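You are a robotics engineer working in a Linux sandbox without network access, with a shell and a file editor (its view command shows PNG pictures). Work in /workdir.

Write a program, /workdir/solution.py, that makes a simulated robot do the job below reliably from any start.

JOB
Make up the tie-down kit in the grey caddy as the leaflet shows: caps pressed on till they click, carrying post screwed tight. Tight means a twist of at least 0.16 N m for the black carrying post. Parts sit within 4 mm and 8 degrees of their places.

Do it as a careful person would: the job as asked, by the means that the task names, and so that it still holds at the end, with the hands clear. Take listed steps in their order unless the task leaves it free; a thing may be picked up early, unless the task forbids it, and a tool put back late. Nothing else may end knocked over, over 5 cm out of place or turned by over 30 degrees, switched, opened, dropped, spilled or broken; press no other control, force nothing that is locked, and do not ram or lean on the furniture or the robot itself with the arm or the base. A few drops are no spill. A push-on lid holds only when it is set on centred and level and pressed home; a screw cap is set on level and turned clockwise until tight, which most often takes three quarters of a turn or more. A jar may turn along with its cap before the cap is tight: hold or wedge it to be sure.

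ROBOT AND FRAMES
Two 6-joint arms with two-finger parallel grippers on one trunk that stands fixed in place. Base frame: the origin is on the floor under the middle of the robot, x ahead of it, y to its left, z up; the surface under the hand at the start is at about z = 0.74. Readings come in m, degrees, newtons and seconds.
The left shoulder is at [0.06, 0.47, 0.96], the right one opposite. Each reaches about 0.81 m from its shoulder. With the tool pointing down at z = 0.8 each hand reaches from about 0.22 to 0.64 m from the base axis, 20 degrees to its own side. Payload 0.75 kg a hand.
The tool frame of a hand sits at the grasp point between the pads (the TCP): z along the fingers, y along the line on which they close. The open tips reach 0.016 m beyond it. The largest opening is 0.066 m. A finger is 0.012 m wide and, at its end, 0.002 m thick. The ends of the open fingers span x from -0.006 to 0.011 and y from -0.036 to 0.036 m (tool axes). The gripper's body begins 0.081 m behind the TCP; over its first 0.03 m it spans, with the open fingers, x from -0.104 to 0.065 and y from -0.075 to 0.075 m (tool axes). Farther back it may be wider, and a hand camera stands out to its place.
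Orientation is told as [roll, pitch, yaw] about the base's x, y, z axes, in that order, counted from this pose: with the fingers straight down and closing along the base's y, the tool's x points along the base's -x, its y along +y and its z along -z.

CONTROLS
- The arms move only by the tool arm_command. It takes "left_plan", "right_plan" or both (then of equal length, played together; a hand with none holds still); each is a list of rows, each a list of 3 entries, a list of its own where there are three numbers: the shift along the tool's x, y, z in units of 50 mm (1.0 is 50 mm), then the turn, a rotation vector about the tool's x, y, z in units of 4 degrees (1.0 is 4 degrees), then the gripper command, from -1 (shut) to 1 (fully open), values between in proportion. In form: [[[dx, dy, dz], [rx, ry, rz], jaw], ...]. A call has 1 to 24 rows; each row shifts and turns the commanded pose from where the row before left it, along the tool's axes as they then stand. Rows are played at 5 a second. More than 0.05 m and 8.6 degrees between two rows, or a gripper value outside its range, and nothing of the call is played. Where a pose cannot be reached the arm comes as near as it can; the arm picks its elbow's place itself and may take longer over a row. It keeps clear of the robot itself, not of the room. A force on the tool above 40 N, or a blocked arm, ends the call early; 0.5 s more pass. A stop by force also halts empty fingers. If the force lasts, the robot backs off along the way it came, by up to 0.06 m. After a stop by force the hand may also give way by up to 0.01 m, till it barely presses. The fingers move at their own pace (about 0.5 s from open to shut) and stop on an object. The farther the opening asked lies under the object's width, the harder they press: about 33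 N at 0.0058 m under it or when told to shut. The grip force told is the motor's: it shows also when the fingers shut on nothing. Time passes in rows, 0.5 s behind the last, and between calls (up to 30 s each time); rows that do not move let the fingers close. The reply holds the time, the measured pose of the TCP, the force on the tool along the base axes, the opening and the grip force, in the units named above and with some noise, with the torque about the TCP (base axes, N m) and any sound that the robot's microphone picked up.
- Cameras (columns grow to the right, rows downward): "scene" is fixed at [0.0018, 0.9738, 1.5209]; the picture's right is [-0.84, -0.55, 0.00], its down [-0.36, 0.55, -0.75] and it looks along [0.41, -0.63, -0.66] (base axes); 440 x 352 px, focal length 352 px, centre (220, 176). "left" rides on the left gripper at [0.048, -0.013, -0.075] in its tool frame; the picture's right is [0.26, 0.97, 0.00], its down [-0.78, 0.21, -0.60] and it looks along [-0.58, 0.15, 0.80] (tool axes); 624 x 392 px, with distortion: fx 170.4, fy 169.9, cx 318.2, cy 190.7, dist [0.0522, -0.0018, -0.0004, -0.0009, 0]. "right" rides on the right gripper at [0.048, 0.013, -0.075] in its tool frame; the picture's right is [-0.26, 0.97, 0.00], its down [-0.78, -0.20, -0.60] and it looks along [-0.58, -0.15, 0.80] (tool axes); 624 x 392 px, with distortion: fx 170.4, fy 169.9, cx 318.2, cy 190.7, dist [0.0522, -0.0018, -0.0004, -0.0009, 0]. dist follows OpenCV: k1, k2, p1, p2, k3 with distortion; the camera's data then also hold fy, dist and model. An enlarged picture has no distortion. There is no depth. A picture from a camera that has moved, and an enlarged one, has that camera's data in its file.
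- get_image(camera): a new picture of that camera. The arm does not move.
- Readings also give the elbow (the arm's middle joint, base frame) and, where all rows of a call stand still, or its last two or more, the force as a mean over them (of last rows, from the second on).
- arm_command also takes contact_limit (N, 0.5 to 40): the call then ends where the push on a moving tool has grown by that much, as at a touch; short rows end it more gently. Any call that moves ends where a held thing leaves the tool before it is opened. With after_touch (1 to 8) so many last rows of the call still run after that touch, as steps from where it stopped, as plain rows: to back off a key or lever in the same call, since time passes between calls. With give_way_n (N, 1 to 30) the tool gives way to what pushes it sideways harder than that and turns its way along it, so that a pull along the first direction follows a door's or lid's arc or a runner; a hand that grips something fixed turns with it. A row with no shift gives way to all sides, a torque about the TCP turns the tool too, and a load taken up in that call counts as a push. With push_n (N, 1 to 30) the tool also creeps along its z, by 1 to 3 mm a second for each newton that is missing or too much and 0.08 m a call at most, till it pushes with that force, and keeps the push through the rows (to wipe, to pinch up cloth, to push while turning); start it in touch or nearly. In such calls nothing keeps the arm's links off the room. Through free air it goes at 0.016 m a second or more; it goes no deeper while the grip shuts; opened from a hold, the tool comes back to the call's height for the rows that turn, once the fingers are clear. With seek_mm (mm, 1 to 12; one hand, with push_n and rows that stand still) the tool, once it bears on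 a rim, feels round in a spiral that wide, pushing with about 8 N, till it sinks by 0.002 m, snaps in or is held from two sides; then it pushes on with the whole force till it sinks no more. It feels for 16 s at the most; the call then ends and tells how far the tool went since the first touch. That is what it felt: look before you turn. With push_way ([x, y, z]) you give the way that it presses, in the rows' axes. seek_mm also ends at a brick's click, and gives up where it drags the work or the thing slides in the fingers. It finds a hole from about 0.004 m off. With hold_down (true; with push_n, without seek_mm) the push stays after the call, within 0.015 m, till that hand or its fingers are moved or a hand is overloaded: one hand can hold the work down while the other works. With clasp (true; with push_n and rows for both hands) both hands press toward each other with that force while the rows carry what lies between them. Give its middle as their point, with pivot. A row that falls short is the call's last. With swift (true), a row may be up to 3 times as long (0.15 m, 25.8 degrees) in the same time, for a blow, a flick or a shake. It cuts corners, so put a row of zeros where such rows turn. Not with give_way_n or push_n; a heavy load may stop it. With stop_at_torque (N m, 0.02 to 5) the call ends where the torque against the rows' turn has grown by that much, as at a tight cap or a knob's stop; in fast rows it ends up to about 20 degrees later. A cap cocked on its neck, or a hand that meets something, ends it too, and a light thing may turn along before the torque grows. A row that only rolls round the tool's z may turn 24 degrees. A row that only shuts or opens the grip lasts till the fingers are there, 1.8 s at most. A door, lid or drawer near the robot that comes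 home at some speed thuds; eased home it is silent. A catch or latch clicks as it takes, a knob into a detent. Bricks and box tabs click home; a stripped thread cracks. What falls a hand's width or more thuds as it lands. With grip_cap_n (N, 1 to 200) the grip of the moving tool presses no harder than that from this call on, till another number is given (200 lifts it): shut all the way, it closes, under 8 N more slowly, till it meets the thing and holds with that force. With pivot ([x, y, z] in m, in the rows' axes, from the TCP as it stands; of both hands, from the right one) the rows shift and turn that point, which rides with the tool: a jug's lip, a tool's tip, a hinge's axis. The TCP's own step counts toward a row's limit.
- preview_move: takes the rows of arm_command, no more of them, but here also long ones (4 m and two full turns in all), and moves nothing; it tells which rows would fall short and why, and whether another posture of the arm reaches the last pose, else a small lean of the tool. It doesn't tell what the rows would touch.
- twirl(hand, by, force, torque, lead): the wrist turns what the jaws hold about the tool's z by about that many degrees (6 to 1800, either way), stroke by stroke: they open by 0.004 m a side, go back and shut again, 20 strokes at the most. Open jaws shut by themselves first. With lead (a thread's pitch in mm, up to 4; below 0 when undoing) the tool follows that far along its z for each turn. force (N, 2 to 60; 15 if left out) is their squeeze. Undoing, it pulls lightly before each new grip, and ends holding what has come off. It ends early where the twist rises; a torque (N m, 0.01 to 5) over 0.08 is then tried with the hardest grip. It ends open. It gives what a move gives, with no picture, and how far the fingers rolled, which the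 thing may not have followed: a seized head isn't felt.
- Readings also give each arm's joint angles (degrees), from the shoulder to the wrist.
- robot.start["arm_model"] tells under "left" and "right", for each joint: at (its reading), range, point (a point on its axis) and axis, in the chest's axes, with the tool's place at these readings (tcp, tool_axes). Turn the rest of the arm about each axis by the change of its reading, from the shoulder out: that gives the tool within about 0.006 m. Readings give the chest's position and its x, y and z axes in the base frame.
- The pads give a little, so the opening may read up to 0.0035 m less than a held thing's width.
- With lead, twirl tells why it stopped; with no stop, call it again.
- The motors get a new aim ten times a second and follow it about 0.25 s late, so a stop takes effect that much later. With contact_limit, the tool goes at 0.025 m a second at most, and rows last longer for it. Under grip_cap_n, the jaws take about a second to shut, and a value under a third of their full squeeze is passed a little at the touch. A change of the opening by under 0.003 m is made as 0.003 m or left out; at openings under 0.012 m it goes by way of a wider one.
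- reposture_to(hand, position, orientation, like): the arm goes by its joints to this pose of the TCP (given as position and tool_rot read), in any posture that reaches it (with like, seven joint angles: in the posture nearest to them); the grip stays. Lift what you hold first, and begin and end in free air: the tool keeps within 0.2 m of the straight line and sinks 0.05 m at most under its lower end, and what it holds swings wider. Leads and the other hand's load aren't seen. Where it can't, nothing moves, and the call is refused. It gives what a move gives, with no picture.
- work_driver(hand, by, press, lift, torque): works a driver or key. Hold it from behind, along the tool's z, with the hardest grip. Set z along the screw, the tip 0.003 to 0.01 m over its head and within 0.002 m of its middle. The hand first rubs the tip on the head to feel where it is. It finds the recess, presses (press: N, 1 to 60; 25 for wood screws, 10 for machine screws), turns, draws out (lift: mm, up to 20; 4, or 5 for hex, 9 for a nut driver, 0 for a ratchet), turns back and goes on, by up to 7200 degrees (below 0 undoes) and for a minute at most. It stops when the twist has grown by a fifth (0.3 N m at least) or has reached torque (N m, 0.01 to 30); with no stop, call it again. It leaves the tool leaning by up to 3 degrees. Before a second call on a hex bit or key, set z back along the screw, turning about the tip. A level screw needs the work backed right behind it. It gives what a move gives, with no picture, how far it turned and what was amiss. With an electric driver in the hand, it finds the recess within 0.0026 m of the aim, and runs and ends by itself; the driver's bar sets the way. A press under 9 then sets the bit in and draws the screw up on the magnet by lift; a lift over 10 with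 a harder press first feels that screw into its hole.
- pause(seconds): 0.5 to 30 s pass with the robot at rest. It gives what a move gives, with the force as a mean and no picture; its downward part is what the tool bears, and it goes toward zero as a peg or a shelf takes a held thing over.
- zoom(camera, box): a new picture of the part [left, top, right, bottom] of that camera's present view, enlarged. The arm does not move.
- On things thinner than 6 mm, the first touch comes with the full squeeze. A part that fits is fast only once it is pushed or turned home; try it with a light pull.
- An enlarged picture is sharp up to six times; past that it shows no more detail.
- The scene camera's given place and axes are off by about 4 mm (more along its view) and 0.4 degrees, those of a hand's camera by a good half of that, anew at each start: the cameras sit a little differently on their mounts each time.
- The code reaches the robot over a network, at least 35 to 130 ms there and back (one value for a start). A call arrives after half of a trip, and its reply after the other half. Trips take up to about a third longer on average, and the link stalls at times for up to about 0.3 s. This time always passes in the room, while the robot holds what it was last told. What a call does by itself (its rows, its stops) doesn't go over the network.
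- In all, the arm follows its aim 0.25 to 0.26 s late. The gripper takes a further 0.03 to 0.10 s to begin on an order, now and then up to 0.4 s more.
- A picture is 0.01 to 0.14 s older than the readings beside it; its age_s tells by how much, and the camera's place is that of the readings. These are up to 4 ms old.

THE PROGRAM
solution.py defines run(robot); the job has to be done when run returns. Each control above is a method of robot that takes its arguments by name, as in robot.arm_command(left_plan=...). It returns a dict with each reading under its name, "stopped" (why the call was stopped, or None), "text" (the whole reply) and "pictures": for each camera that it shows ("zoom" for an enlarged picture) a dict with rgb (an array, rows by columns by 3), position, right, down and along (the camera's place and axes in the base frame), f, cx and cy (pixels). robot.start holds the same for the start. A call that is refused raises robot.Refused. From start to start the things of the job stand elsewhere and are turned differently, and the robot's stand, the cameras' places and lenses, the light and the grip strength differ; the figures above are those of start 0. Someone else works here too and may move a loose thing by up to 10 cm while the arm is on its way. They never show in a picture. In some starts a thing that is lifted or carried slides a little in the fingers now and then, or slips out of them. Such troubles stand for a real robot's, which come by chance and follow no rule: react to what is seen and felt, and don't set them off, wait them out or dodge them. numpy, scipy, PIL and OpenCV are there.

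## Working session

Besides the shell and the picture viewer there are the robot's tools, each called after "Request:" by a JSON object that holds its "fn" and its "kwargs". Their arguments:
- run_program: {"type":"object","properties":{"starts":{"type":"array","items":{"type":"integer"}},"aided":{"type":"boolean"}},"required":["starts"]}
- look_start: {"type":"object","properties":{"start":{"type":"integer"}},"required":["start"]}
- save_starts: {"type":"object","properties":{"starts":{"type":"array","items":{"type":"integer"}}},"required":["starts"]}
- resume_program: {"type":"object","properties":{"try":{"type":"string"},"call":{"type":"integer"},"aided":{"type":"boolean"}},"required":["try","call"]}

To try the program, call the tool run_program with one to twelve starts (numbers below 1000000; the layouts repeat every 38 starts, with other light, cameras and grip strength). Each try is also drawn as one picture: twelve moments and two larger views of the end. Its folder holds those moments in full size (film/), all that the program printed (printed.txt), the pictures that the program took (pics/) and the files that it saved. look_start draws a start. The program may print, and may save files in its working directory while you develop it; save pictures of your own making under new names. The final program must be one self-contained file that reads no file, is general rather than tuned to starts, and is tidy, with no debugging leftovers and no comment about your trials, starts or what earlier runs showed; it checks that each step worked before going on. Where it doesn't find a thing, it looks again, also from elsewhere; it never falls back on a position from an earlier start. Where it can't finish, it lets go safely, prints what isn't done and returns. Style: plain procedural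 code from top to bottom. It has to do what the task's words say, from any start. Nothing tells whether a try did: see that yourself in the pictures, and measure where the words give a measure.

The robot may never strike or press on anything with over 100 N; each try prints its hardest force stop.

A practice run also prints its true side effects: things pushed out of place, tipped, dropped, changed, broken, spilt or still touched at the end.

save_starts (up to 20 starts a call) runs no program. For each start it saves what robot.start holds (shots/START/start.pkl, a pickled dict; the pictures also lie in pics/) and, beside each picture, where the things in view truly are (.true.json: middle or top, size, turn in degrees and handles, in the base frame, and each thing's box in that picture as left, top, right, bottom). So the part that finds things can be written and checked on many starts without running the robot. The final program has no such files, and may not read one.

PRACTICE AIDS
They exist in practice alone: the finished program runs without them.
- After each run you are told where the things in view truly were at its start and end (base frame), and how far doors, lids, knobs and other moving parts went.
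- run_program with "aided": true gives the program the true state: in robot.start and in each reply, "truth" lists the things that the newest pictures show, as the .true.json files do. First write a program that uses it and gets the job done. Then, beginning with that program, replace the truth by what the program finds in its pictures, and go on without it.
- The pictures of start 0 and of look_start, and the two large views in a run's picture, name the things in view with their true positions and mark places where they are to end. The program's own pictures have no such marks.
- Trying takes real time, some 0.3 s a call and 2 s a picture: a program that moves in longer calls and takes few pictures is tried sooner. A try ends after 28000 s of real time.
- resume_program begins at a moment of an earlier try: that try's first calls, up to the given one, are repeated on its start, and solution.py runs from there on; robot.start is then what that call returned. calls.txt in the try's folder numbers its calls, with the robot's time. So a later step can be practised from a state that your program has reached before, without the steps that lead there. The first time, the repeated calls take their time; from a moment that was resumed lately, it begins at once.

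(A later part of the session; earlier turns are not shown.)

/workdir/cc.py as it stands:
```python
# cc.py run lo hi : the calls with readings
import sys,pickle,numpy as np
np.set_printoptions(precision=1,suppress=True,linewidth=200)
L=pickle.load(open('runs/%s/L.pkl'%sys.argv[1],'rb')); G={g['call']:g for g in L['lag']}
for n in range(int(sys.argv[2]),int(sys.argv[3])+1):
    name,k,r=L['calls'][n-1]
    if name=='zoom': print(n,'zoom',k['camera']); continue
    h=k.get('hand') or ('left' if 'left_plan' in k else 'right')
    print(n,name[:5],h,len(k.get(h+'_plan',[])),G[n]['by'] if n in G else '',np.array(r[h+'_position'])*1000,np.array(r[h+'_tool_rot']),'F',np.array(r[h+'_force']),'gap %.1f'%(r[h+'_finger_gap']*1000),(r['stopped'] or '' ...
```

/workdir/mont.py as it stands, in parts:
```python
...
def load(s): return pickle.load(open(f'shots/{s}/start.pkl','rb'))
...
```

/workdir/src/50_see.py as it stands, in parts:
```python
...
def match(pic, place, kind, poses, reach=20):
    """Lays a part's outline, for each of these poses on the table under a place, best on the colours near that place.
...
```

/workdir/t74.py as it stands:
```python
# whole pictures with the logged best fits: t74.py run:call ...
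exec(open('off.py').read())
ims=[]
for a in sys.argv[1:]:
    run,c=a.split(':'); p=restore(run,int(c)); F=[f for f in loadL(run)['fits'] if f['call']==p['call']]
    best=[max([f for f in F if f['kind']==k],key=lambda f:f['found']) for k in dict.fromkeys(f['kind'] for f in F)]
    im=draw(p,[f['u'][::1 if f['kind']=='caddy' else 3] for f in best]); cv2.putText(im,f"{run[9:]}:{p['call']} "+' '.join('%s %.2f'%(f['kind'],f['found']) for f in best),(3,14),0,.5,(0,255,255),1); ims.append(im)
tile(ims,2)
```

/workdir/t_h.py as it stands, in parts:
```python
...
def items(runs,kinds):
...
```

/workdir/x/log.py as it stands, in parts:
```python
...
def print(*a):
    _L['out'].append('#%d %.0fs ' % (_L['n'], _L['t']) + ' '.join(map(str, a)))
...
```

```bash
cd /workdir; cat src/90_run*; cat src/75_take*
```

```text
# ---------------------------------------------------------------- the job

def begin(robot):
    """Sets up what is known at the start, and lifts both hands."""
    cell.clear()
    cell.update(robot=robot, failures=(Trouble, robot.Refused, ValueError, cv2.error), heard="", misses=[], fallen=set(),
                state=np.zeros(33), covariance=np.diag(np.r_[ERROR_SPREAD, ERROR_SPREAD, 0, 0, 0] ** 2))
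    loose[:] = doubtful[:] = seated[:] = []
    take_readings(robot.start)
    for n, hand in enumerate(HANDS):
        arm, lens = arms[hand], robot.start["pictures"][hand]
        mount = inv(forward(hand, arm["q"])) @ given_pose(lens)
        arm.update({"errors": cell["state"][15 * n:15 * n + 15], "lens": lens, "given mount": mount, "mount": mount.copy(),
                    "lag": np.zeros((2, 6)), "asked": OPEN, "load": None, "parked": False, "tips": []})
        resync(hand)
        move(hand, raised(tool(hand), max(0, 1.0 - tool(hand)[2, 3])))


def fetch(kind, seat):
    """Gets a part of this kind into a hand that can put it on the seat, a fallen one first; returns that hand."""
    if cell["at seat"] and kind not in FASTENED and not any(part["kind"] == kind and part["stray"] for part in loose):
        cell["at seat"] = False
        hand = grip_on_seat(kind, seat)
        move(hand, raised(tool(hand), ENTRY[kind] * MM - seat[2, 3] + 0.012), step=0.01)
        put_aside(hand)
    if not any(part["kind"] == kind for part in loose):
        find_stray(survey(), kind, cell["last seen"], False)
    parts = [part for part in loose if part["kind"] == kind]
    if not parts:
        raise Trouble(f"no {kind} is in sight")
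    parts = [part for part in parts if part["stray"]] or parts
    part = min(parts, key=lambda part: min(plan(part, seat)[0], BLOCKED) - 5 * part["score"])
    for _ in range(7):
        hand, stop = take(part, seat)
        if stop is None:
            return hand
        part = set_down(hand, stop)
    raise Trouble(f"the {kind} didn't get near enough to its seat")


def bring(kind, seat, urgent):
    """Brings a part of this kind onto its seat; returns the hand, which still holds it."""
    hand = next((hand for hand in HANDS if holding(hand)), None)
    if not hand:
        slide_caddy(urgent or kind in FASTENED)
        hand = fetch(kind, seat)
    insert(hand, seat)
    return hand


def finish(hand, kind, seat):
    """Fastens a part that is on its seat where the leaflet asks for it, lets it go and checks that it sits well."""
    cell["last seen"] = caddy_pose() @ seat
    if kind == "post" and holding(hand) and askew(hand):
        let_go(hand, 0.04)
    if kind == "post" and not holding(hand):
        hand = grip_on_seat(kind, seat)
    try:
        if kind == "post":
            screw_on(hand)
    finally:
        if arms[hand]["load"]:
            let_go(hand, 0.04)
    if kind == "cap":
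        click_on(hand, seat)
    if on_seat(hand, kind, seat) is None:
        raise Trouble(f"the {kind} doesn't sit on its seat")


def recover(kind, seat):
    """After a failed step, draws the hand up and looks what has changed. Returns the hand if the part is on its seat."""
    hand = min(HANDS, key=lambda hand: arms[hand]["parked"])
    arm, caddy = arms[hand], caddy_pose()
    resync(hand)
    if arm["load"]:
        cell["last seen"] = load_pose(hand)
    if not holding(hand):
        arm["load"] = None
        stay(hand, 2, min(OPEN, max(arm["asked"], arm["gap"] + 0.008)))
    move(hand, raised(tool(hand), np.clip(TABLE + 0.13 - tool(hand)[2, 3], 0.02, 0.08)), step=0.015)
    place = centre(kind, cell["last seen"])
    pics = look_near(hand, place)
    if sum(map(learn_from, pics)) > 1:
        find_caddy(hand)
    if arm["load"]:
        note_parts(pics)
        if norm(offset(caddy, caddy_pose()) / spread(10, 3)) < 1:
            put_aside(hand)
        return None
    if norm((place - centre(kind, caddy @ seat))[:2]) < 0.06:
        look_near(hand, centre(kind, caddy_pose() @ seat), 1)
        if on_seat(hand, kind, seat, PROUD.get(kind, 0.0)) is not None:
            return hand
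    if cell["handled"] or len(misses(kind, place)) > 1:
        cell["fallen"].add(kind)
        find_stray(pics, kind, cell["last seen"], kind in ("buckle", "guard"))
    note_parts(pics)
    return None


def fit_in(kind, seat):
    """Does one step of the leaflet, trying again where it fails; returns whether it is done."""
    cell.update({"handled": False, "at seat": False, "heard": ""})
    for attempt in range(18):
        try:
            hand = recover(kind, seat) if attempt else None
            finish(hand or bring(kind, seat, attempt > 1), kind, seat)
            seated.append((kind, seat))
            return True
        except cell["failures"] as trouble:
            print(trouble)
    return False


def withdraw():
    """Sets down what is still held and takes both hands clear."""
    for hand in HANDS:
        with suppress(*cell["failures"]):
            if holding(hand):
                put_aside(hand)
        with suppress(*cell["failures"]):
            park(hand)


def run(robot):
    """Looks the table over, does the leaflet's steps in their order, and takes the hands clear."""
    begin(robot)
    for _ in range(3):
        with suppress(*cell["failures"]):
            survey()
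            cell["last seen"] = caddy_pose()
            break
    for kind, seat in SEATS:
        if "last seen" not in cell or not fit_in(kind, seat):
            break
    withdraw()
    left = [kind for kind, _ in SEATS[len(seated):]]
    print("Not done: " + ", ".join(left) if left else "The kit is made up.")

# ---------------------------------------------------------------- taking and setting down

def grip(hand, kind, pose, grasp):
    """Shuts the fingers on a thing at a measured pose."""
    arm, goal = arms[hand], pose @ grasp["pose"]
    cell["handled"] = True
    top = TABLE + RIM * MM if kind == "caddy" else apply(pose, POINTS[kind])[:, 2].max()
    over = top - apply(goal, TIP)[:, 2].min()
    move(hand, raised(goal, over + 12 * MM), wide_gap(grasp["width"]))
    align(hand, raised(goal, over + 3 * MM), 1.5 * MM)
    lower(hand, goal)
    stay(hand, 3, 0.0)
    if abs(arm["gap"] + 1 * MM - grasp["width"]) > grasp["play"] or arm["gap"] < 1 * MM:
        stay(hand, 2, wide_gap(grasp["width"]))
        raise Trouble(f"the grip missed the {kind}")
    held = inv(grasp["pose"] @ nudge(offset(goal, tool(hand)) * [1, 0, 1, 0, 1, 0]))
    arm["load"] = {"kind": kind, "held": held, "taken": held, "width": arm["gap"] + 1 * MM, "gap": arm["gap"],
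                   "pinch": shift(*PINCH) @ spin(1, np.arctan2(-goal[2, 0], -goal[2, 2]))}


def drag(hand, touch, way):
    """Presses the shut fingertips on a part and drags it along the table."""
    move(hand, raised(touch, 0.014), 0.0)
    align(hand, raised(touch, 0.007), 1.5 * MM)
    lower(hand, raised(touch, -3 * MM))
    move(hand, shift(*way) @ tool(hand), step=0.005, push_n=5, push_way=list(-tool(hand)[2, :3]))
    resync(hand)
    move(hand, raised(tool(hand), 0.02), step=0.01)


def take(part, seat):
    """Picks a part up for the next leg of its way. Returns the hand and where the leg ends, as plan does."""
    kind, looker = part["kind"], None
    for looks in range(8):
        cell["last seen"] = part["pose"]
        cost, hand, grasp, stop = plan(part, seat, 0.25 * looks ** 2)
        if cost >= BLOCKED:
            break
        ready = looker == hand and poised(hand, part["pose"] @ grasp["pose"])
        if ready and not grasp["width"]:
            drag(hand, pose @ grasp["pose"], (stop - part["pose"])[:3, 3])
            part["pose"], looker = stop, None
            continue
        if ready:
            forget(part)
            cell["misses"] += [part] * bool(part["stray"])
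            grip(hand, kind, pose, grasp)
            move(hand, raised(pose @ grasp["pose"], 0.016), step=0.01)
            return hand, stop
        clear_way_for(hand)
        draw_heights()
        travel(hand, lookout(part["pose"] @ grasp["pose"]), OPEN)
        stay(hand)
        looker, pose = hand, inspect(hand, part)
        if pose is None:
            break
    forget(part)
    cell["misses"].append(part)
    raise Trouble(f"no way to take the {kind} to its place" if cost >= BLOCKED else f"the {kind} isn't where it was")


def holding(hand):
    load = arms[hand]["load"]
    return bool(load) and arms[hand]["gap"] > max(load["gap"] - 4 * MM, load["gap"] / 2)


def load_pose(hand):
    return tool(hand) @ arms[hand]["load"]["held"]


def refit_load(pic):
    """Refits the held part's pose in the fingers; where it doesn't show as it was taken, it has slid or swung there."""
    arm, load = arms[pic["hand"]], pic["load"]
    kind = {"buckle": "lever", "guard": "held guard"}.get(load["kind"], load["kind"])
    pinch, usual = inv(arm["mount"]) @ load["pinch"], inv(arm["mount"]) @ load["taken"]
    cover = hidden(pic, with_load=False)

    def refit(start, mm, degrees):
        sigma = np.r_[1.8 * MM, 0.7 * MM, mm * MM, 0.8 * DEG, degrees * DEG, 0.8 * DEG]
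        T, found, _ = fit(pic, kind, start, screened(pic, kind, start), sigma, (8, 5, 3.5, 2.5, 2), inv(start) @ pinch)
        shown, due = (len(edges(pic, PATTERNS[kind], pose, cover)[0]) + 1 for pose in (T, usual))
        slid = offset(pinch, T @ inv(usual) @ pinch) * [1, 0, 1, 0, 1, 0]
        unlikely = norm(slid / spread(100, 200)) + max(0, -slid[2] - 1.5 * MM) / (10 * MM)
        return found * min(1, 1.2 * shown / due) - unlikely, T, slid

    found, T, _ = refit(usual, 0.5, 0.5)
    if found < 0.75:
        poses = pinch @ spin(1, np.arange(-36, 37, 4) * DEG) @ inv(pinch) @ usual
        shifts = grid(1 * MM, (pinch[:3, 0], -10 * MM, 10 * MM), (pinch[:3, 2], -3 * MM, 14 * MM))
        starts = scan(pic, kind, poses, shifts, cover, 2.5)[:4] + [T]
        if load["kind"] == "guard":
            starts += scan(pic, kind, poses, shifts / 4, cover, 2.5)[:3]
        better, moved, slid = max((refit(start, 1.8, 2.5) for start in starts), key=lambda result: result[0])
        if better > max(found + 0.15, 0.45):
            found, T, load["taken"] = better, moved, load["pinch"] @ nudge(slid) @ inv(load["pinch"]) @ load["taken"]
    load.update(held=arm["mount"] @ T, sure=found > 0.6)


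def look_at_load(hand):
    """A picture of the held part, by which its pose in the fingers is renewed."""
    load = arms[hand]["load"]
    stay(hand)
    if not holding(hand):
        raise Trouble(f"the {load['kind']} has left the fingers")
    pic = look(hand, centre(load["kind"], load_pose(hand)), 1.7)
    refit_load(pic)
    return pic


def aim_for(hand, pose):
    """The pose for the held part, turned as suits the arm if it is round."""
    load = arms[hand]["load"]
    poses = pose @ TURNS[load["kind"]]
    tools = poses @ inv(load["held"])
    cost = costs(hand, raised(tools, 3 * MM), easy_gap(load["width"]))
    return poses[(cost + 0.15 * np.abs(joints_for(hand, tools)[:, 5] - arms[hand]["q"][5])).argmin()]


def let_go(hand, rise):
    load = arms[hand]["load"]
    arms[hand]["load"] = None
    stay(hand, 3, easy_gap(load["width"]))
    move(hand, raised(tool(hand), rise), step=0.01)


def set_down(hand, stop):
    """Puts the held part on the table; returns it as a loose part."""
    load = arms[hand]["load"]
    kind = load["kind"]
    draw_heights()
    pose = aim_for(hand, stop)
    travel(hand, raised(pose, 0.016) @ inv(load["held"]))
    look_at_load(hand)
    if not can_be_at(hand, pose @ inv(load["held"])):
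        raise Trouble(f"the {kind} has swung in the fingers")
    move(hand, raised(pose, 0.012) @ inv(load["held"]))
    lower(hand, raised(pose, -1.5 * MM) @ inv(load["held"]))
    if load_pose(hand)[2, 3] > pose[2, 3] + 9 * MM and not load.get("blocked"):
        load["blocked"] = True
        raise Trouble(f"something is in the {kind}'s way")
    cell.update({"last seen": pose, "at seat": False})
    cell["misses"] = [part for part in cell["misses"] if apart(part["pose"], pose) > 0.05]
    let_go(hand, 0.04)
    if lean_of(kind, pose) > TIPPING[kind] * DEG:
        raise Trouble(f"the {kind} isn't upright yet")
    loose.append({"kind": kind, "pose": laid_flat(kind, pose), "score": 1.0, "stray": False})
    return loose[-1]


def put_aside(hand):
    """Sets the held part down on the bare table, where that is easiest."""
    load = arms[hand]["load"]
    draw_heights()
    stop = best_stop(load["kind"], [(0.0, hand, {"pose": inv(load["held"]), "width": load["width"]})], tool(hand)[:3, 3])[3]
    if stop is None:
        raise Trouble(f"there is no room to set the {load['kind']} down")
    set_down(hand, stop)
```

```bash
cd /workdir; grep -n -E "^ *(105[5-9])" runs/043_start271/calls.txt | cut -c1-1500; cat src/70_do* | sed -n 1,110p
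```

```text
1055:1055 1669.4 s arm_command
1056:1056 1670.8 s arm_command
1057:1057 1675.0 s arm_command
1058:1058 1675.8 s reposture_to
1059:1059 1676.6 s arm_command

# ---------------------------------------------------------------- getting about and looking round

VIEWS = {"left": ((-20, 0.3, -15, 0), (10, 0.3, -15, 0), (10, 0.3, -15, 45), (10, 0.3, 0, 30), (0, 0.4, 10, 0),
                  (0, 0.55, 20, 0), (-15, 0.55, 20, 0), (-60, 0.55, 20, -90), (-45, 0.4, 10, 0),
                  (-45, 0.42, -15, 135), (-5, 0.38, -15, 155)),
         "right": ((-20, 0.3, -15, 0), (-30, 0.3, -15, -45), (-45, 0.3, -15, -45), (-60, 0.5, 15, 45),
                   (-50, 0.55, 20, 0), (-40, 0.5, 15, 45), (-35, 0.5, 15, 0), (-45, 0.42, -15, -135), (-5, 0.38, -15, -155))}


def posture(hand, outward, radius, tilt, turn=0, z=1.0):
    """A pose of the tool in its arm's plane; the angles are in degrees."""
    x, y, _ = shoulder(hand)
    return (flat(x, y, z, outward * SIDE[hand] * DEG) @ shift(radius, 0, 0)
            @ spin(1, -tilt * DEG) @ DOWN @ spin(2, turn * DEG))


def swing(hand, goal, gap=None):
    """Goes by the joints to a pose high above the table, from another one."""
    arms[hand]["parked"] = False
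    follow(hand, sweep(hand, arms[hand]["q"], joints_for(hand, goal)), gap)


def routes(hand, start, goal):
    """Ways between two poses of the tool: by the joints, or turning about one axis either way round; also bent aside."""
    t = np.linspace(0, 1, 41)[:, None]
    a, b = (within_limits(joints_for(hand, T)) for T in (start, goal))
    ways = [true_tool(hand, a + (b - a) * t)]
    turn = Rotation.from_matrix(goal[:3, :3] @ start[:3, :3].T).as_rotvec()
    for whole in (turn, turn * (1 - 2 * np.pi / (norm(turn) + 1e-9))):
        ways.append(start + (goal - start) * t[..., None])
        ways[-1][:, :3, :3] = Rotation.from_rotvec(whole * t).as_matrix() @ start[:3, :3]
    for aside in np.vstack([np.zeros(3), ring(0, 0, 0, 70, 8), ring(0, 0, 0, 140, 8)]):
        for way in ways:
            poses = way.copy()
            poses[:, :3, 3] += aside * np.sin(np.pi * t)
            yield poses


def travel(hand, goal, gap=None):
    """Takes the hand to a pose, over all that stands in the way. A load is carried slowly, level and low."""
    arm, start = arms[hand], tool(hand)
    load, points = arm["load"], HAND_POINTS + OPENING * max(arm["gap"], gap or 0)
    if load:
        points = np.vstack([points, apply(load["held"], POINTS[load["kind"]][::len(POINTS[load["kind"]]) // 40 + 1])])
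    margin, step, slope = (0.014, 0.022, 1.0) if load else (0.03, 0.035, 0.6)
    best = (np.inf,)
    for poses in routes(hand, start, goal):
        X = placed(poses, points)
        lift = (TABLE + height_at("around", X) + margin - X[..., 2]).max(1)
        needed = poses[:, 2, 3] + (lift if load else np.maximum(lift, 0))
        needed[[0, -1]] = np.maximum(needed, poses[:, 2, 3])[[0, -1]]
        way = np.cumsum(np.r_[0, norm(np.diff(X[..., :2], axis=0), axis=2).mean(1)])
        poses[:, 2, 3] = (needed - slope * np.clip(np.abs(way - way[:, None]) - 0.01, 0, None)).max(1)
        wanted = joints_for(hand, poses)
        q = within_limits(wanted)
        tools = true_tool(hand, q)
        X = placed(tools, points)
        rows = np.maximum(norm(np.diff(poses[:, :3, 3], axis=0), axis=1) / step,
                          np.abs(np.diff(q, axis=0)).max(1) / (7.5 * DEG))
        risk = 1 + 8 * overhang(X)
        if load:
            carried = poses @ load["held"]
            risk += ((X[..., 2].min(1) - TABLE) / 0.03 + 1.5 * over_caddy(carried[:, :3, 3], 0.02)
                     + lean_of(load["kind"], carried) / (20 * DEG))
        grazes = (X[..., 2] - TABLE < height_at("around", X) + margin / 2).any(1) | (off_robot(tools) < 3 * MM)
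        cost = rows @ risk[1:] + 500 * grazes.sum() + 300 * np.abs(q - wanted).max() + 1000 * (rows.max() > 4)
        if cost < best[0]:
            best = cost, poses, q, np.cumsum(np.r_[0, rows + 1e-6])
    _, poses, q, times = best
    across = list(np.stack([np.interp(eased(times[-1]) * times[-1], times, angles) for angles in q.T], 1))
    up, down = (line(hand, A, B, step) if norm(A - B) > 2 * MM else [] for A, B in ((start, poses[0]), (poses[-1], goal)))
    arm["parked"] = False
    follow(hand, up + across + down, gap)
    resync(hand, arm["aim"])


def park(hand):
    if not arms[hand]["parked"]:
        (travel if "heights" in cell else swing)(hand, posture(hand, -5, 0.25, 0, 0, 1.03))
        arms[hand]["parked"] = True


def clear_way_for(hand):
    park(HANDS[1 - HANDS.index(hand)])


def look_round(hand):
    """Wide pictures from high above this hand's half of the table."""
    clear_way_for(hand)
    pics = []
    for view in VIEWS[hand]:
        (travel if "heights" in cell else swing)(hand, posture(hand, *view), OPEN)
        stay(hand)
        pics.append(look(hand))
        if "mat" not in arms[hand]:
            arms[hand]["tips"].append(look(hand, tool(hand)[:3, 3], 2.2))
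    if "mat" not in arms[hand]:
        arms[hand]["mat"] = mat_colour(pics)
        calibrate_fingers(arms[hand]["tips"])
    return pics


def learn_from(pic):
    """Learns from a picture that should show the caddy; returns whether it shows that the caddy isn't there."""
    if share_in_view(pic, caddy_pose()) < 0.3:
        return False
    T, found, info = sight_caddy(pic, caddy_pose(), True)
    return not (found > 0.55 and learn(pic, T, info))
```

```bash
cd /workdir; cat src/80_put*; ls runs/043_start271/pics | awk -F_ '$1>=1044 && $1<=1085' | grep png | tr '\n' ' '
```

```text
# ---------------------------------------------------------------- putting parts in

ENTRY = {"buckle": 22, "hook": 28, "blue": 69.5, "yellow": 69.5, "cap": 69.5, "guard": 25.5, "post": 24.5}
FASTENED = ("cap", "post")
PROUD = {"cap": 5 * MM, "post": 7 * MM}
PROBES = ((0, 0), (-2.2, 0), (2.2, 0), (0, -1.8), (0, 1.8), (0, 0))
REACH = {"post": 0.575, "cap": 0.615}

# For a part on its seat: the share of its edges that must show, how low and how high it may seem (mm), how it may lean.
SEAT_CHECKS = {"buckle": (0.62, -5, 2.2, 2), "hook": (0.68, -3.3, 3.4, 2), "blue": (0.53, -3.3, 3.4, 0.5),
               "yellow": (0.53, -3.3, 3.4, 0.5), "cap": (0.58, -3.3, 3.4, 2), "guard": (0.4, -6, 5, 2),
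               "post": (0.58, -3.3, 3.4, 2)}

# A buckle may lie round its rib, behind it, or with its cross-bar on top of it.
BUCKLE_LIES = np.array([np.eye(4), shift(0, -10 * MM, 0), shift(0, -8 * MM, 6 * MM) @ spin(0, 15 * DEG)])


def caddy_in(pic, things=()):
    """The caddy's pose as this hand finds it in the picture that it has just taken, or else in a wide one."""
    for wide, rough, enough, doubt in ((False, False, 0.55, 1), (True, False, 0.6, 1), (False, True, 0.65, 9),
                                       (True, True, 0.65, 9), (False, False, 0.42, 0)):
        view = look(pic["hand"]) if wide else pic
        T, found, info = sight_caddy(view, caddy_pose(), rough, things)
        if found > enough:
            doubt_caddy(1.5 * doubt, 0.5 * doubt)
            if learn(view, T, info):
                T = sight_caddy(view, caddy_pose(), False, things)[0] if rough else T
                draw_heights()
                return camera(view) @ T
    raise Trouble("the caddy isn't where it was")


def beyond_reach(caddy):
    """By how much a seat lies too far from the shoulders, or too near the plate. Caps and post need an upright hand."""
    places = np.array([(caddy @ seat)[:2, 3] for _, seat in SEATS[len(seated):]])
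    far = np.min([norm(places - shoulder(hand)[:2], axis=1) for hand in HANDS], 0)
    reach = [REACH.get(kind, 0.665) for kind, _ in SEATS[len(seated):]]
    return max((far - reach).max(), LIP + 0.045 - places[:, 0].min())


def in_the_way(caddy):
    """How many loose parts the caddy would touch at this pose."""
    return sum((np.abs(apply(inv(caddy) @ part["pose"], POINTS[part["kind"]])[:, :2]) < [0.175, 0.115]).all(1).any()
               for part in loose)


def slide_caddy(urgent):
    """Slides a caddy that is out of reach into reach by its wall; unless that is urgent, only where the way is free."""
    caddy = caddy_pose()
    if beyond_reach(caddy) <= 0:
        return
    slides = [shift(*way) for mm in range(15, 200, 10) for way in ring(0, 0, 0, mm, 36)]
    slide = min(slides, key=lambda slide: norm(slide[:2, 3]) + 0.03 * in_the_way(slide @ caddy)
                + 50 * max(0, beyond_reach(slide @ caddy) + 0.006))
    if in_the_way(slide @ caddy) and not urgent:
        return
    draw_heights()
    way = slide[:2, 3] / norm(slide[:2, 3])
    levers = np.array([(caddy @ grasp["pose"])[:2, 3] - caddy[:2, 3] for grasp in GRASPS["caddy"]])
    skew = 40 * np.abs(levers @ [-way[1], way[0]]) - 10 * levers @ way
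    hand, grasp = chosen("caddy", grasp_costs("caddy", [caddy], wide_gap)[0] + skew[:, None])
    clear_way_for(hand)
    travel(hand, raised(caddy @ grasp["pose"], 0.08), OPEN)
    stay(hand)
    seen = caddy_in(look(hand, caddy[:3, 3], 1.2))
    if apart(seen, caddy) > 0.02:
        raise Trouble("the caddy isn't where it was")
    grip(hand, "caddy", seen, grasp)
    try:
        move(hand, slide @ tool(hand), step=0.006)
    finally:
        let_go(hand, 0.04)
    find_caddy(hand)


def misfit(kind, pose, seat):
    """How far a part is from its seat: sideways, upward, and by what angle."""
    d = offset(seat, pose)
    lean = np.arccos(min(1, seat[:3, 2] @ pose[:3, 2]))
    return norm(d[:2]), d[2], lean if kind in ROUND + ("post",) else norm(d[3:])


def insert(hand, seat):
    """Lowers the held part onto its seat, by what the hand's camera shows. Returns with the part still held.

    Where it is blocked though the hand was on the spot, the next try is made a little to one side.
    """
    load = arms[hand]["load"]
    kind, caddy = load["kind"], caddy_pose()
    entry, foot = ENTRY[kind] * MM - seat[2, 3], POINTS[kind][POINTS[kind][:, 2] < 0.6 * MM]
    draw_heights()
    seat = inv(caddy) @ aim_for(hand, caddy @ seat)

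    def over(height):
        across = tool(hand)[:3, 1]
        x, y, _ = np.array(probes[0]) * MM @ [np.cross(across, [0, 0, 1]), across]
        goal = shift(x, y, height) @ caddy @ seat @ inv(load["held"])
        if not can_be_at(hand, goal):
            raise Trouble(f"the {kind} can't be brought to its seat as it is held")
        return goal

    probes = list(PROBES)
    travel(hand, over(entry + 0.014))
    cell["at seat"] = True
    for _ in PROBES:
        for _ in range(4):
            caddy = caddy_in(look_at_load(hand))
            if apart(tool(hand), over(0)) < 4 * MM:
                break
            move(hand, over(entry + 0.012))
        align(hand, over(entry + 0.003), 0.9 * MM)
        lower(hand, over(1 * MM))
        if "snap" in cell["heard"]:
            return
        on_the_spot = apart(tool(hand), over(0)) < 1.5 * MM
        caddy = caddy_in(look_at_load(hand))
        aside, above, angle = misfit(kind, load_pose(hand), caddy @ seat)
        heights = apply(inv(caddy @ seat) @ load_pose(hand), foot)[:, 2]
        partly = load["sure"] and heights.max() < min(entry - 7 * MM, 12 * MM)
        guided = above < entry - 3 * MM if kind in FASTENED else above < 5 * MM or partly
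        if guided and aside < (6.5 if above < 5 * MM else 4.5) * MM and angle < 12 * DEG:
            return
        probes = probes[int(on_the_spot):]
        move(hand, raised(tool(hand), entry + 0.012 - heights.min()), step=0.01)
    raise Trouble(f"the {kind} didn't go onto its seat")


def fit_placed(pic, kind, start, sigma):
    """Fits a part in the caddy. A rib looks like a buckle's cross-bar, so a buckle is placed lengthwise by its lever."""
    reaches = 10, 6, 4, 2.5, 2
    T, found, _ = fit(pic, kind, start, screened(pic, kind, start), sigma, reaches)
    if kind != "buckle":
        return T, found
    lever, share, _ = fit(pic, "lever", start, screened(pic, "lever", start), sigma / [1, 1, 5, 4, 4, 1], reaches)
    return T @ shift(0, offset(T, lever)[1], 0), (found + share) / 2


def on_seat(hand, kind, seat, proud=0.0):
    """The pose of a part that has been let go, if it is on its seat or stands no more than proud above; else None."""
    stay(hand, 2, max(arms[hand]["asked"], 0.05))
    place = centre(kind, caddy_pose() @ seat)
    pic = look(hand, place, np.clip(norm(place - (tool(hand) @ arms[hand]["mount"])[:3, 3]) / 0.085, 1.7, 3))
    caddy = caddy_in(pic, [(kind, caddy_pose() @ seat)])
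    starts = inv(camera(pic)) @ raised(caddy @ seat, proud / 2) @ (BUCKLE_LIES if kind == "buckle" else facets(kind))
    enough, lowest, highest, tilt = SEAT_CHECKS[kind]
    sigma = np.r_[2 * MM, 2 * MM, 2 * MM + proud / 3, tilt * DEG, tilt * DEG, 4 * DEG]
    T, found = best_fit(fit_placed(pic, kind, start, sigma) for start in starts)
    aside, above, angle = misfit(kind, camera(pic) @ T, caddy @ seat)
    down = lowest * MM < above < highest * MM + proud and angle < 7.5 * DEG + 10 * proud
    return camera(pic) @ T if found > enough and aside < 4.4 * MM and down else None


def click_on(hand, seat):
    """Presses a cap that sits loose on its spindle home, with the shut fingertips and the hand as upright as can be."""
    for _ in range(3):
        if "snap" in cell["heard"]:
            return
        cap = on_seat(hand, "cap", seat, PROUD["cap"])
        if cap is None:
            raise Trouble("the cap doesn't sit on its spindle")
        leans = [grasp["pose"] for grasp in grasps(0, 0, 20, 16, (0,), 0, 0.0, range(0, 30, 4))]
        poses = cap @ TURNS["cap"][:, None] @ leans
        cost = costs(hand, raised(poses, 0.004), 0.0) + 30 * (1 + poses[..., 2, 2])
        touch = poses.reshape(-1, 4, 4)[cost.argmin()]
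        touch = shift(*apply(cap, np.array([0, 0, 0.016])) - lowest_tip(touch)) @ touch
        travel(hand, raised(touch, 0.02), 0.0)
        align(hand, raised(touch, 0.007), 1.5 * MM)
        lower(hand, touch)
        bear_down(hand, touch)
        move(hand, raised(touch, 0.03), step=0.012)
    if "snap" not in cell["heard"]:
        raise Trouble("the cap didn't click")


def askew(hand):
    """Whether the held post has slid or swung off the axis about which the hand rolls."""
    ends = apply(arms[hand]["load"]["held"], np.array([[0, 0, 0], [0, 0, POST_LENGTH * MM]]))
    return norm(ends[:, :2], axis=1).max() > 5 * MM


def tighten(hand):
    """Turns on in small steps; returns whether the twist has come to about twice the 0.16 N m that count as tight."""
    twists = []
    while len(twists) < 20 and max(twists, default=0) < 0.42:
        wind(hand, 1, 1.5 * DEG)
        twists.append(arms[hand]["twist"])
    return twists[-1] >= 0.42 or np.mean(twists[-3:]) > 0.28


def screw_on(hand):
    """Turns the post that stands on its stud clockwise till it is tight, pressing down so that the caddy stays."""
    arm, place, tight = arms[hand], tool(hand)[:3, 3], False
    for stroke in range(1, 12):
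        while arm["q"][5] < 130 * DEG and not tight:
            free = wind(hand, min(24, int((140 - arm["q"][5] / DEG) / 3.5)), 3.5 * DEG, stop_at_torque=0.15)
            tight = (not free or arm["twist"] > 0.2) and tighten(hand)
        resync(hand)
        if tight:
            return
        stay(hand, 2, wide_gap(arm["load"]["width"]))
        roll(hand, -165 * DEG, 8 * DEG)
        move(hand, raised(shift(*place - tool(hand)[:3, 3]), -min(stroke * 1.1, 6) * MM) @ tool(hand))
        stay(hand, 3, 0.0)
        if not holding(hand):
            break
    raise Trouble("the post didn't get tight")


def grip_on_seat(kind, seat):
    """Takes hold again of a part that was left at its seat, by touch if it doesn't show well; returns the hand."""
    draw_heights()
    cost = grasp_costs(kind, [caddy_pose() @ seat], wide_gap)[0]
    cost[:, [not grasp["final"] for grasp in GRASPS[kind]]] = BLOCKED
    hand, grasp = chosen(kind, cost)
    if cost.min() >= BLOCKED:
        raise Trouble(f"the {kind}'s seat is out of reach")
    clear_way_for(hand)
    travel(hand, raised(caddy_pose() @ seat @ grasp["pose"], 0.05), OPEN)
    seen = on_seat(hand, kind, seat, PROUD.get(kind, 0.0))
    if seen is None and kind == "post":
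        raise Trouble("the post doesn't stand on its stud")
    pose = raised(caddy_pose() @ seat, 2.5 * MM)
    grip(hand, kind, pose if seen is None else shift(*(seen - pose)[:3, 3]) @ pose, grasp)
    return hand
1046_zoom.png 1049_zoom.png 1052_zoom.png 1056_zoom.png 1060_zoom.png 1066_zoom.png 1078_zoom.png 
```

```bash
cd /workdir; rm -f v/a.png; (ulimit -v 3000000; timeout 300 python3 t74.py 043_start271:1050 043_start271:1066 043_start271:1072) 2>&1 | tail; python3 cc.py 043_start271 1064 1082 | cut -c1-150; cat x/log.py | head -70
```

```text
1064 repos left 0  [480.3 237.  920.1] [  4.9  -4.4 -75.3] F [ 7.3 -4.   0.7] gap 66.1  
1065 arm_c left 1 look_near [480.2 237.1 920.2] [  4.9  -4.4 -75.3] F [ 5.9 -4.2 -0.3] gap 66.1  [ 0. -0.  0. -0.  0.  0.]
1066 zoom left
1067 arm_c left 5 look_near [432.9 322.9 920.6] [  4.6  -4.3 -68.2] F [ 5.8 -2.7 -0.6] gap 66.1  [-0.   0.1 -0.3 -0.2  0.3  0.4]
1068 repos left 0  [432.6 323.1 920.6] [  4.6  -4.4 -68.1] F [ 6.3 -2.7  0. ] gap 66.1  
1069 arm_c left 1 look_near [432.5 323.2 920.6] [  4.6  -4.4 -68.1] F [ 5.4 -2.4 -0.7] gap 66.1  [ 0. -0.  0. -0. -0.  0.]
1070 zoom left
1071 arm_c left 9 look_near [501.4 141.  922.9] [  0.5  -6.6 -37.9] F [-7.2  6.3 -1. ] gap 66.1  [-0.  -0.2  0.1  0.1  0.1  0. ]
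1072 repos left 0  [501.2 140.4 923.2] [  0.5  -6.6 -37.8] F [-7.   7.3 -1.3] gap 66.1  
1073 arm_c left 1 look_near [501.3 140.2 923.3] [  0.5  -6.6 -37.8] F [-7.2  5.9 -2.4] gap 66.1  [-0.   0.  -0.1  0.   0.1 -0. ]
1074 zoom left
1075 arm_c left 9 look_near [482.  233.4 921.2] [  5.2  -4.8 -75.4] F [ 6.2 -3.8  0.4] gap 66.1  [-0.2 -0.2  0.1 -0.  -0.3 -0.2]
1076 repos left 0  [481.9 234.6 921.3] [  5.2  -4.7 -75.4] F [ 6.7 -4.1 -0.3] gap 66.1  
1077 arm_c left 1 look_near [481.8 234.7 921.3] [  5.2  -4.7 -75.4] F [ 6.  -3.7 -0.1] gap 66.1  [ 0. -0.  0. -0. -0.  0.]
1078 zoom left
1079 arm_c left 2 on_seat [481.7 234.9 921.4] [  5.2  -4.7 -75.4] F [ 6.  -3.6 -0.3] gap 66.1  [ 0.   0.1 -0.1  0.   0.   0.1]
1080 zoom left
1081 arm_c left 15 park [ 304.7  450.5 1030.2] [ 0.3  0.9 -5.7] F [ 4.4 -0.2  1.1] gap 66.1  [-0.2 -0.1 -0.1  0.   0.1 -0.1]
1082 repos left 0  [ 304.   451.4 1030.3] [ 0.3  0.9 -5.5] F [ 4.9 -0.2  1.5] gap 66.1  

# ======================== development harness
import pickle, traceback, builtins, time as _time
np.set_printoptions(precision=1, suppress=True, linewidth=200)
_L = dict(calls=[], fits=[], lag=[], n=0, npic=0, t=0, truth=[], out=[])
def print(*a):
    _L['out'].append('#%d %.0fs ' % (_L['n'], _L['t']) + ' '.join(map(str, a)))
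class _Rec:
    def __init__(s, r): s.r = r; s.start = r.start; s.Refused = r.Refused
    def __getattr__(s, name):
        def f(**k):
            r = getattr(s.r, name)(**k); _L['n'] += 1; _L['t'] = r.get('t', _L['t'])
            if name != 'zoom': _L['last'] = r
            if 'truth' in r: _L['truth'] = r['truth']
            for p in r['pictures'].values(): p['call'] = _L['n']; p['truth'] = r.get('truth')
            _L['calls'].append((name, k, dict(r, pictures={c: {a: b for a, b in p.items() if a != 'rgb'} for c, p in r['pictures'].items()})))
            extra = [x for x in r if not x.startswith(('left', 'right', 'chest')) and x not in ('t', 'text', 'stopped', 'pictures', 'truth')]
            extra = [x for x in extra if x != 'stops so far']
            if name not in ('zoom', 'preview_move') and (extra or r['stopped']): 'force on the tool changed' in str(r['stopped']) and not r.get('heard') or print('   !', name, {x[:60]: str(r[x])[:150] for x in extra if x != 'stops so far'} or '', r['stopped'] if not extra else '')
            return r
        return f
_fit = fit
def fit(pic, kind, T, cover, sigma, *a, **k):
    res = _fit(pic, kind, T, cover, sigma, *a, **k)
    shape = k.get('pattern') or PATTERNS[kind]
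    _L['fits'].append(dict(call=pic.get('call'), kind=kind, T0=T, T=res[0], found=float(res[1]), info=res[2], hand=pic['hand'], q=pic['q'], gap=pic['gap'], C=camera(pic),
                           mount=arms[pic['hand']]['mount'], u=edges(pic, shape, res[0], cover)[1].astype(np.float32), truth=pic.get('truth'), by=traceback.extract_stack(limit=2)[0].name, sigma=sigma, args=a, cover=cv2.imencode('.png', cover)[1]))
    return res
_follow = follow
def follow(hand, path, *a, **k):
    q0 = arms[hand]['q']; r = _follow(hand, path, *a, **k)
    _L['lag'].append(dict(h=hand, call=_L['n'], q0=q0, before=path[-2] if len(path) > 1 else q0, goal=path[-1], q=arms[hand]['q'], aim=arms[hand]['aim'], F=_L['last'][hand + '_force'], opt=k, load=bool(arms[hand]['load']), by=traceback.extract_stack(limit=3)[0].name))
    return r
_plan = plan
def plan(part, seat, *a):
    r = _plan(part, seat, *a)
    if traceback.extract_stack(limit=2)[0].name == 'take' and r[2]:
        G = part['pose'] @ r[2]['pose']
        print('  plan', part['kind'], centre(part['kind'], part['pose']) / MM, 'STRAY' * bool(part['stray']), 'cost %.1f' % r[0], r[1], 'w%d' % round(r[2]['width'] / MM), 'tilt %.0f' % (np.arccos(-G[2, 2] * .9999) / DEG), 'stop', None if r[3] is None else r[3][:2, 3] / MM)
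    return r
_survey = survey
def survey():
    r = _survey()
    print('survey', cell['state'][30:] / [MM, MM, DEG], ' '.join('%s(%.0f,%.0f|%.2f)' % (p['kind'], *centre(p['kind'], p['pose'])[:2] / MM, p['score']) for p in sorted(loose, key=lambda p: p['kind'])), '??', ' '.join('%s(%.0f,%.0f|%.2f)' % (p['kind'], *centre(p['kind'], p['pose'])[:2] / MM, p['score']) for p in doubtful))
    cv2.imwrite('map%d.png' % _L['n'], (cell['bare'] * 120 + cell['table'] * 100).astype(np.uint8))
    for h in HANDS: print('  ', h, arms[h]['errors'] / np.r_[MM, MM, MM, [DEG] * 6, spread(1, 1)], (arms[h]['mount'] - arms[h]['given mount'])[:3, 3] / MM)
    return r
_ta = tumbled_at
def tumbled_at(pics, place, kind, before):
    s, P = _ta(pics, place, kind, before); c = centre(kind, P)
    tr = [(t['centre'], t['yaw'], t['tilt']) for p in pics[:1] for t in p.get('truth') or [] if kind in t['name'] and norm(np.array(t['centre']) - c) < .04]
    print('  stray?', kind, '%.2f' % s, c / MM, 'lean %.0f' % (np.arccos(P[2, 2] * .9999) / DEG), 'in' if over_caddy(c) else 'out', tr[:1])
    return s, P
_lal = look_at_load
def look_at_load(hand, *a):
    h0 = arms[hand]['load']['held']; n = len(_L['fits']); pic = _lal(hand, *a); P = shift(*PINCH)
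    d = offset(P, arms[hand]['load']['held'] @ inv(h0) @ P) / spread(1, 1); f = [round(x['found'], 2) for x in _L['fits'][n:]]
    _L.setdefault('held', []).append((_L['n'], arms[hand]['load']['kind'], d, f))
    if norm(d[:3]) > 2.5 or norm(d[3:]) > 4 or max(f) < .5: print('   held moved', d, f)
    return pic
import copy
_look = look
def look(hand, point=None, zoom=1.0):
    pic = _look(hand, point, zoom); a = arms[hand]
    _L.setdefault('pics', {})[_L['n']] = copy.deepcopy(dict(hand=hand, q=pic['q'], gap=pic['gap'], load=pic['load'], mount=a['mount'], mat=a.get('mat'), state=cell['state'], cov=cell['covariance'].astype(np.float32), point=point, zoom=zoom,
        seated=seated, loose=loose, doubtful=doubtful, last=cell.get('last seen'), by=[f.name for f in traceback.extract_stack(limit=4)[:3]], part=_L.get('part')))
    return pic
_inspect = inspect
def inspect(hand, part):
    _L['part'] = copy.deepcopy(part); r = _inspect(hand, part); _L['part'] = None; return r
```

View /workdir/runs/043_start271/film/07_2079s.png

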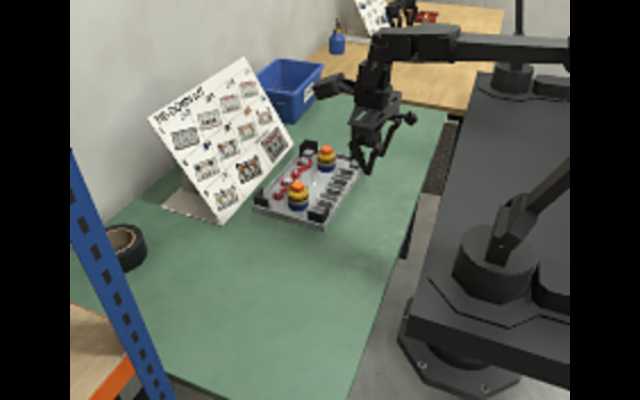

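```bash
cd /workdir; cat off.py | head -60; cat > t120.py <<'E'
import pickle, numpy as np
from scipy.spatial.transform import Rotation as R
L=pickle.load(open('runs/043_start271/L.pkl','rb'))
np.set_printoptions(precision=1,suppress=True,linewidth=200)
n,k,r=L['calls'][1056]
_,_,r0=L['calls'][1055]
DOWN=np.diag([-1,1,-1.])
Rm=R.from_euler('xyz',r0['left_tool_rot'],degrees=True).as_matrix()@DOWN; p=np.array(r0['left_position'])
for s,t,j in k['left_plan']:
    p=p+Rm@np.array(s)*.05; Rm=Rm@R.from_rotvec(np.radians(np.array(t)*4)).as_matrix()
    print(p*1000, R.from_matrix(Rm@DOWN).as_euler('xyz',degrees=True), j)
print(r['text'][:900])
E
python3 t120.py
```

```text
exec(open('/workdir/vl.py').read().split("if __name__")[0])
wrap=lambda a:(a+np.pi)%(2*np.pi)-np.pi
import copy,functools,time
loadL=functools.lru_cache(3)(loadL)
NAME={'hook':'hook','blue strap':'blue','yellow':'yellow','cap':'cap','guard':'guard','buckle':'buckle','post':'post','caddy':'caddy'}
def restore(run,call,image=True):
    L=loadL(run); call=min(L['pics'],key=lambda c:abs(c-call)); P=copy.deepcopy(L['pics'][call]); h=P['hand']
    if 'given mount' not in arms['left']: setup(0)
    cell.update(state=P['state'],covariance=P['cov'].astype(float),bare=L['bare'].copy(),table=L['table'],heard='',misses=[],fallen=set()); cell['was bare']=L['bare'].copy(); cell['bin']=L['bin'] if 'bin' in L else L['table']*0
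    for k,hh in enumerate(HANDS):
        last=([P]+[p for p in L['pics'].values() if p['hand']==hh])[-1]
        arms[hh].update(errors=cell['state'][15*k:15*k+15],mat=last['mat'],mount=last['mount'],load=None,q=last['q'])
    arms[h].update(q=P['q'],gap=P['gap'],load=P['load']); loose[:]=P['loose']; doubtful[:]=P.get('doubtful',[]); seated[:]=P['seated']
    if not image: return P
    p=picof(run,L,call); p.update(hand=h,q=P['q'],gap=P['gap'],load=P['load'],P=P,call=call)
    return p
def truths(p):
    return [([v for k,v in NAME.items() if k in t['name']][0],np.array(t['centre']),t['yaw'],t['tilt']) for t in (p.get('truth') or []) if any(k in t['name'] for k in NAME)]
def calls_by(run,name): return [c for c,P in loadL(run)['pics'].items() if name in P['by']]
[332.1 126.7 837.4] [ -0.3   3.6 -59.2] -1.0
[347.  134.4 834.5] [ -0.1   3.5 -56.4] -1.0
[362.3 137.  862.6] [  0.3   1.2 -54.6] -1.0
[373.2 142.5 875.2] [  0.4   1.2 -52.9] -1.0
[385.3 152.7 859.8] [  0.2   3.5 -50.8] -1.0
[400.7 160.5 859.8] [  0.4   3.4 -48.5] -1.0
[416.2 168.4 859.7] [  0.5   3.4 -46.2] -1.0
[431.7 176.2 859.7] [  0.6   3.3 -43.9] -1.0
[447.7 184.9 859.7] [  1.1   3.3 -41.8] -1.0
[463.1 192.8 859. ] [  1.2   3.2 -39.5] -1.0
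[478.4 200.6 858.8] [  1.3   3.1 -37.2] -1.0
[493.8 208.5 858.9] [  1.4   3.  -34.9] -1.0
[506.8 215.1 858.9] [  1.6   3.  -33. ] -1.0
[514.4 218.9 859.1] [  1.6   2.9 -31.9] -1.0
[516.5 220.1 859.1] [  1.6   2.9 -31.6] -1.0
t: 1675.0
left_position: [0.514, 0.2188, 0.8627]
left_tool_rot: [0.9, 2.7, -32.0]
left_force: [-8.1, 4.1, -0.4]
left_ft_torque: [0.0, -0.09, -0.02]
left_finger_gap: 0.0
left_gripper_force: 26.4
left_joint angles: [29.4, 40.8, 0.0, 66.0, -1.1, 76.0, -2.4]
left_elbow: [0.27, 0.3519, 1.1481]
right_position: [0.3141, -0.4436, 1.0327]
right_tool_rot: [1.1, -1.1, 6.2]
right_force: [-1.7, -0.2, -2.2]
right_ft_torque: [0.02, -0.1, -0.02]
right_finger_gap: 0.0444
right_gripper_force: 0.0
right_joint angles: [5.1, -20.0, 0.0, 115.7, 1.1, 83.3, -1.2]
right_elbow: [0.014, -0.474, 1.2621]
left joints allow a turn about the tool's z of: [170.0, -170.0]
chest position: [-0.0, 0.0, 0.96]
chest axes: [[1.0, 0.0, 0.0], [0.0, 1.0, 0.0], [0.0, 0.0, 1.0]]
heard: thud, thud
```

View /workdir/v/a.png

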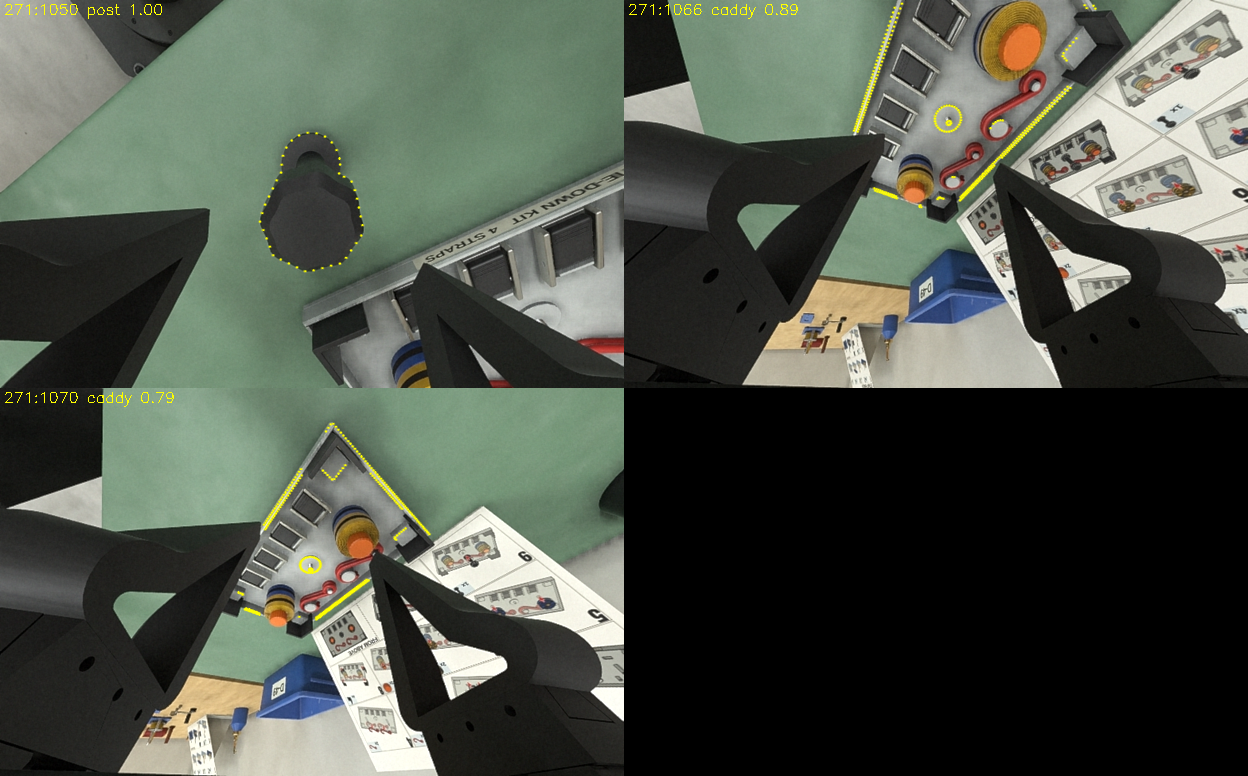

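```bash
cd /workdir; cat > t121.py <<'E'
import pickle, numpy as np, glob, re, collections
rows=[]
for d in sorted(glob.glob('runs/04[013]_start*')+glob.glob('runs/03[678]_start*')):
    try: L=pickle.load(open(d+'/L.pkl','rb'))
    except Exception as e: continue
    by={x['call']:x for x in L['lag']}
    plans=[(int(re.match(r'#(\d+)',o).group(1)),o.split()[3]) for o in L['out'] if '  plan ' in o]
    C=L['calls']
    for c,x in by.items():
        if x['by']=='take' and x['load']:
            h=x['h']; kind=[k for n,k in plans if n<c][-1]
            g0=C[c-2][2][h+'_finger_gap']; g1=C[c-1][2][h+'_finger_gap']; f0=C[c-2][2][h+'_gripper_force']; f1=C[c-1][2][h+'_gripper_force']
            # following calls
            nxt=[C[j][2].get(h+'_finger_gap') for j in range(c,min(c+4,len(C))) if C[j][0]!='zoom']
            lost=min(nxt)<max(g0-.004,g0/2)
            rows.append((d[5:],c,kind,g0*1e3,g1*1e3,f0,f1,lost,nxt[0]*1e3))
    del L
pickle.dump(rows,open('t121.pkl','wb'))
for kind in sorted({r[2] for r in rows}):
    R=[r for r in rows if r[2]==kind]
    ok=np.array([r[4]-r[3] for r in R if not r[7]])
    print(kind,len(R),'lost',sum(r[7] for r in R),'dgap ok pct',np.percentile(ok,[1,5,50,95,99]).round(2))
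    print('    lost:',' '.join('%.1f'%(r[4]-r[3]) for r in R if r[7]))
for r in rows:
    if r[2]=='post' and (r[7] or abs(r[4]-r[3])>.4): print(r)
E
(ulimit -v 3000000; timeout 550 python3 t121.py)
```

```text
blue 121 lost 1 dgap ok pct [-0.16  0.    0.    0.    0.  ]
    lost: 0.0
buckle 392 lost 7 dgap ok pct [-0.02  0.    0.    0.    0.  ]
    lost: 0.0 0.0 0.0 0.0 0.0 0.0 0.0
cap 118 lost 0 dgap ok pct [-0.2  0.   0.   0.   0. ]
    lost: 
guard 248 lost 0 dgap ok pct [-0.15  0.    0.    0.    0.  ]
    lost: 
hook 427 lost 12 dgap ok pct [-0.37  0.    0.    0.    0.  ]
    lost: 0.0 0.0 0.0 0.0 0.0 0.0 0.0 0.0 0.0 0.0 0.0 0.0
post 145 lost 4 dgap ok pct [0. 0. 0. 0. 0.]
    lost: 0.0 0.0 0.0 1.0
yellow 118 lost 0 dgap ok pct [0. 0. 0. 0. 0.]
    lost: 
('036_start215', 863, 'post', 38.6, 38.6, 32.5, 33.2, True, 0.0)
('038_start241', 773, 'post', 38.5, 38.5, 32.7, 32.2, True, 0.0)
('043_start267', 789, 'post', 38.5, 38.5, 32.9, 33.0, True, 0.0)
('043_start271', 1056, 'post', 38.5, 39.5, 33.3, 0.3, True, 0.0)
```

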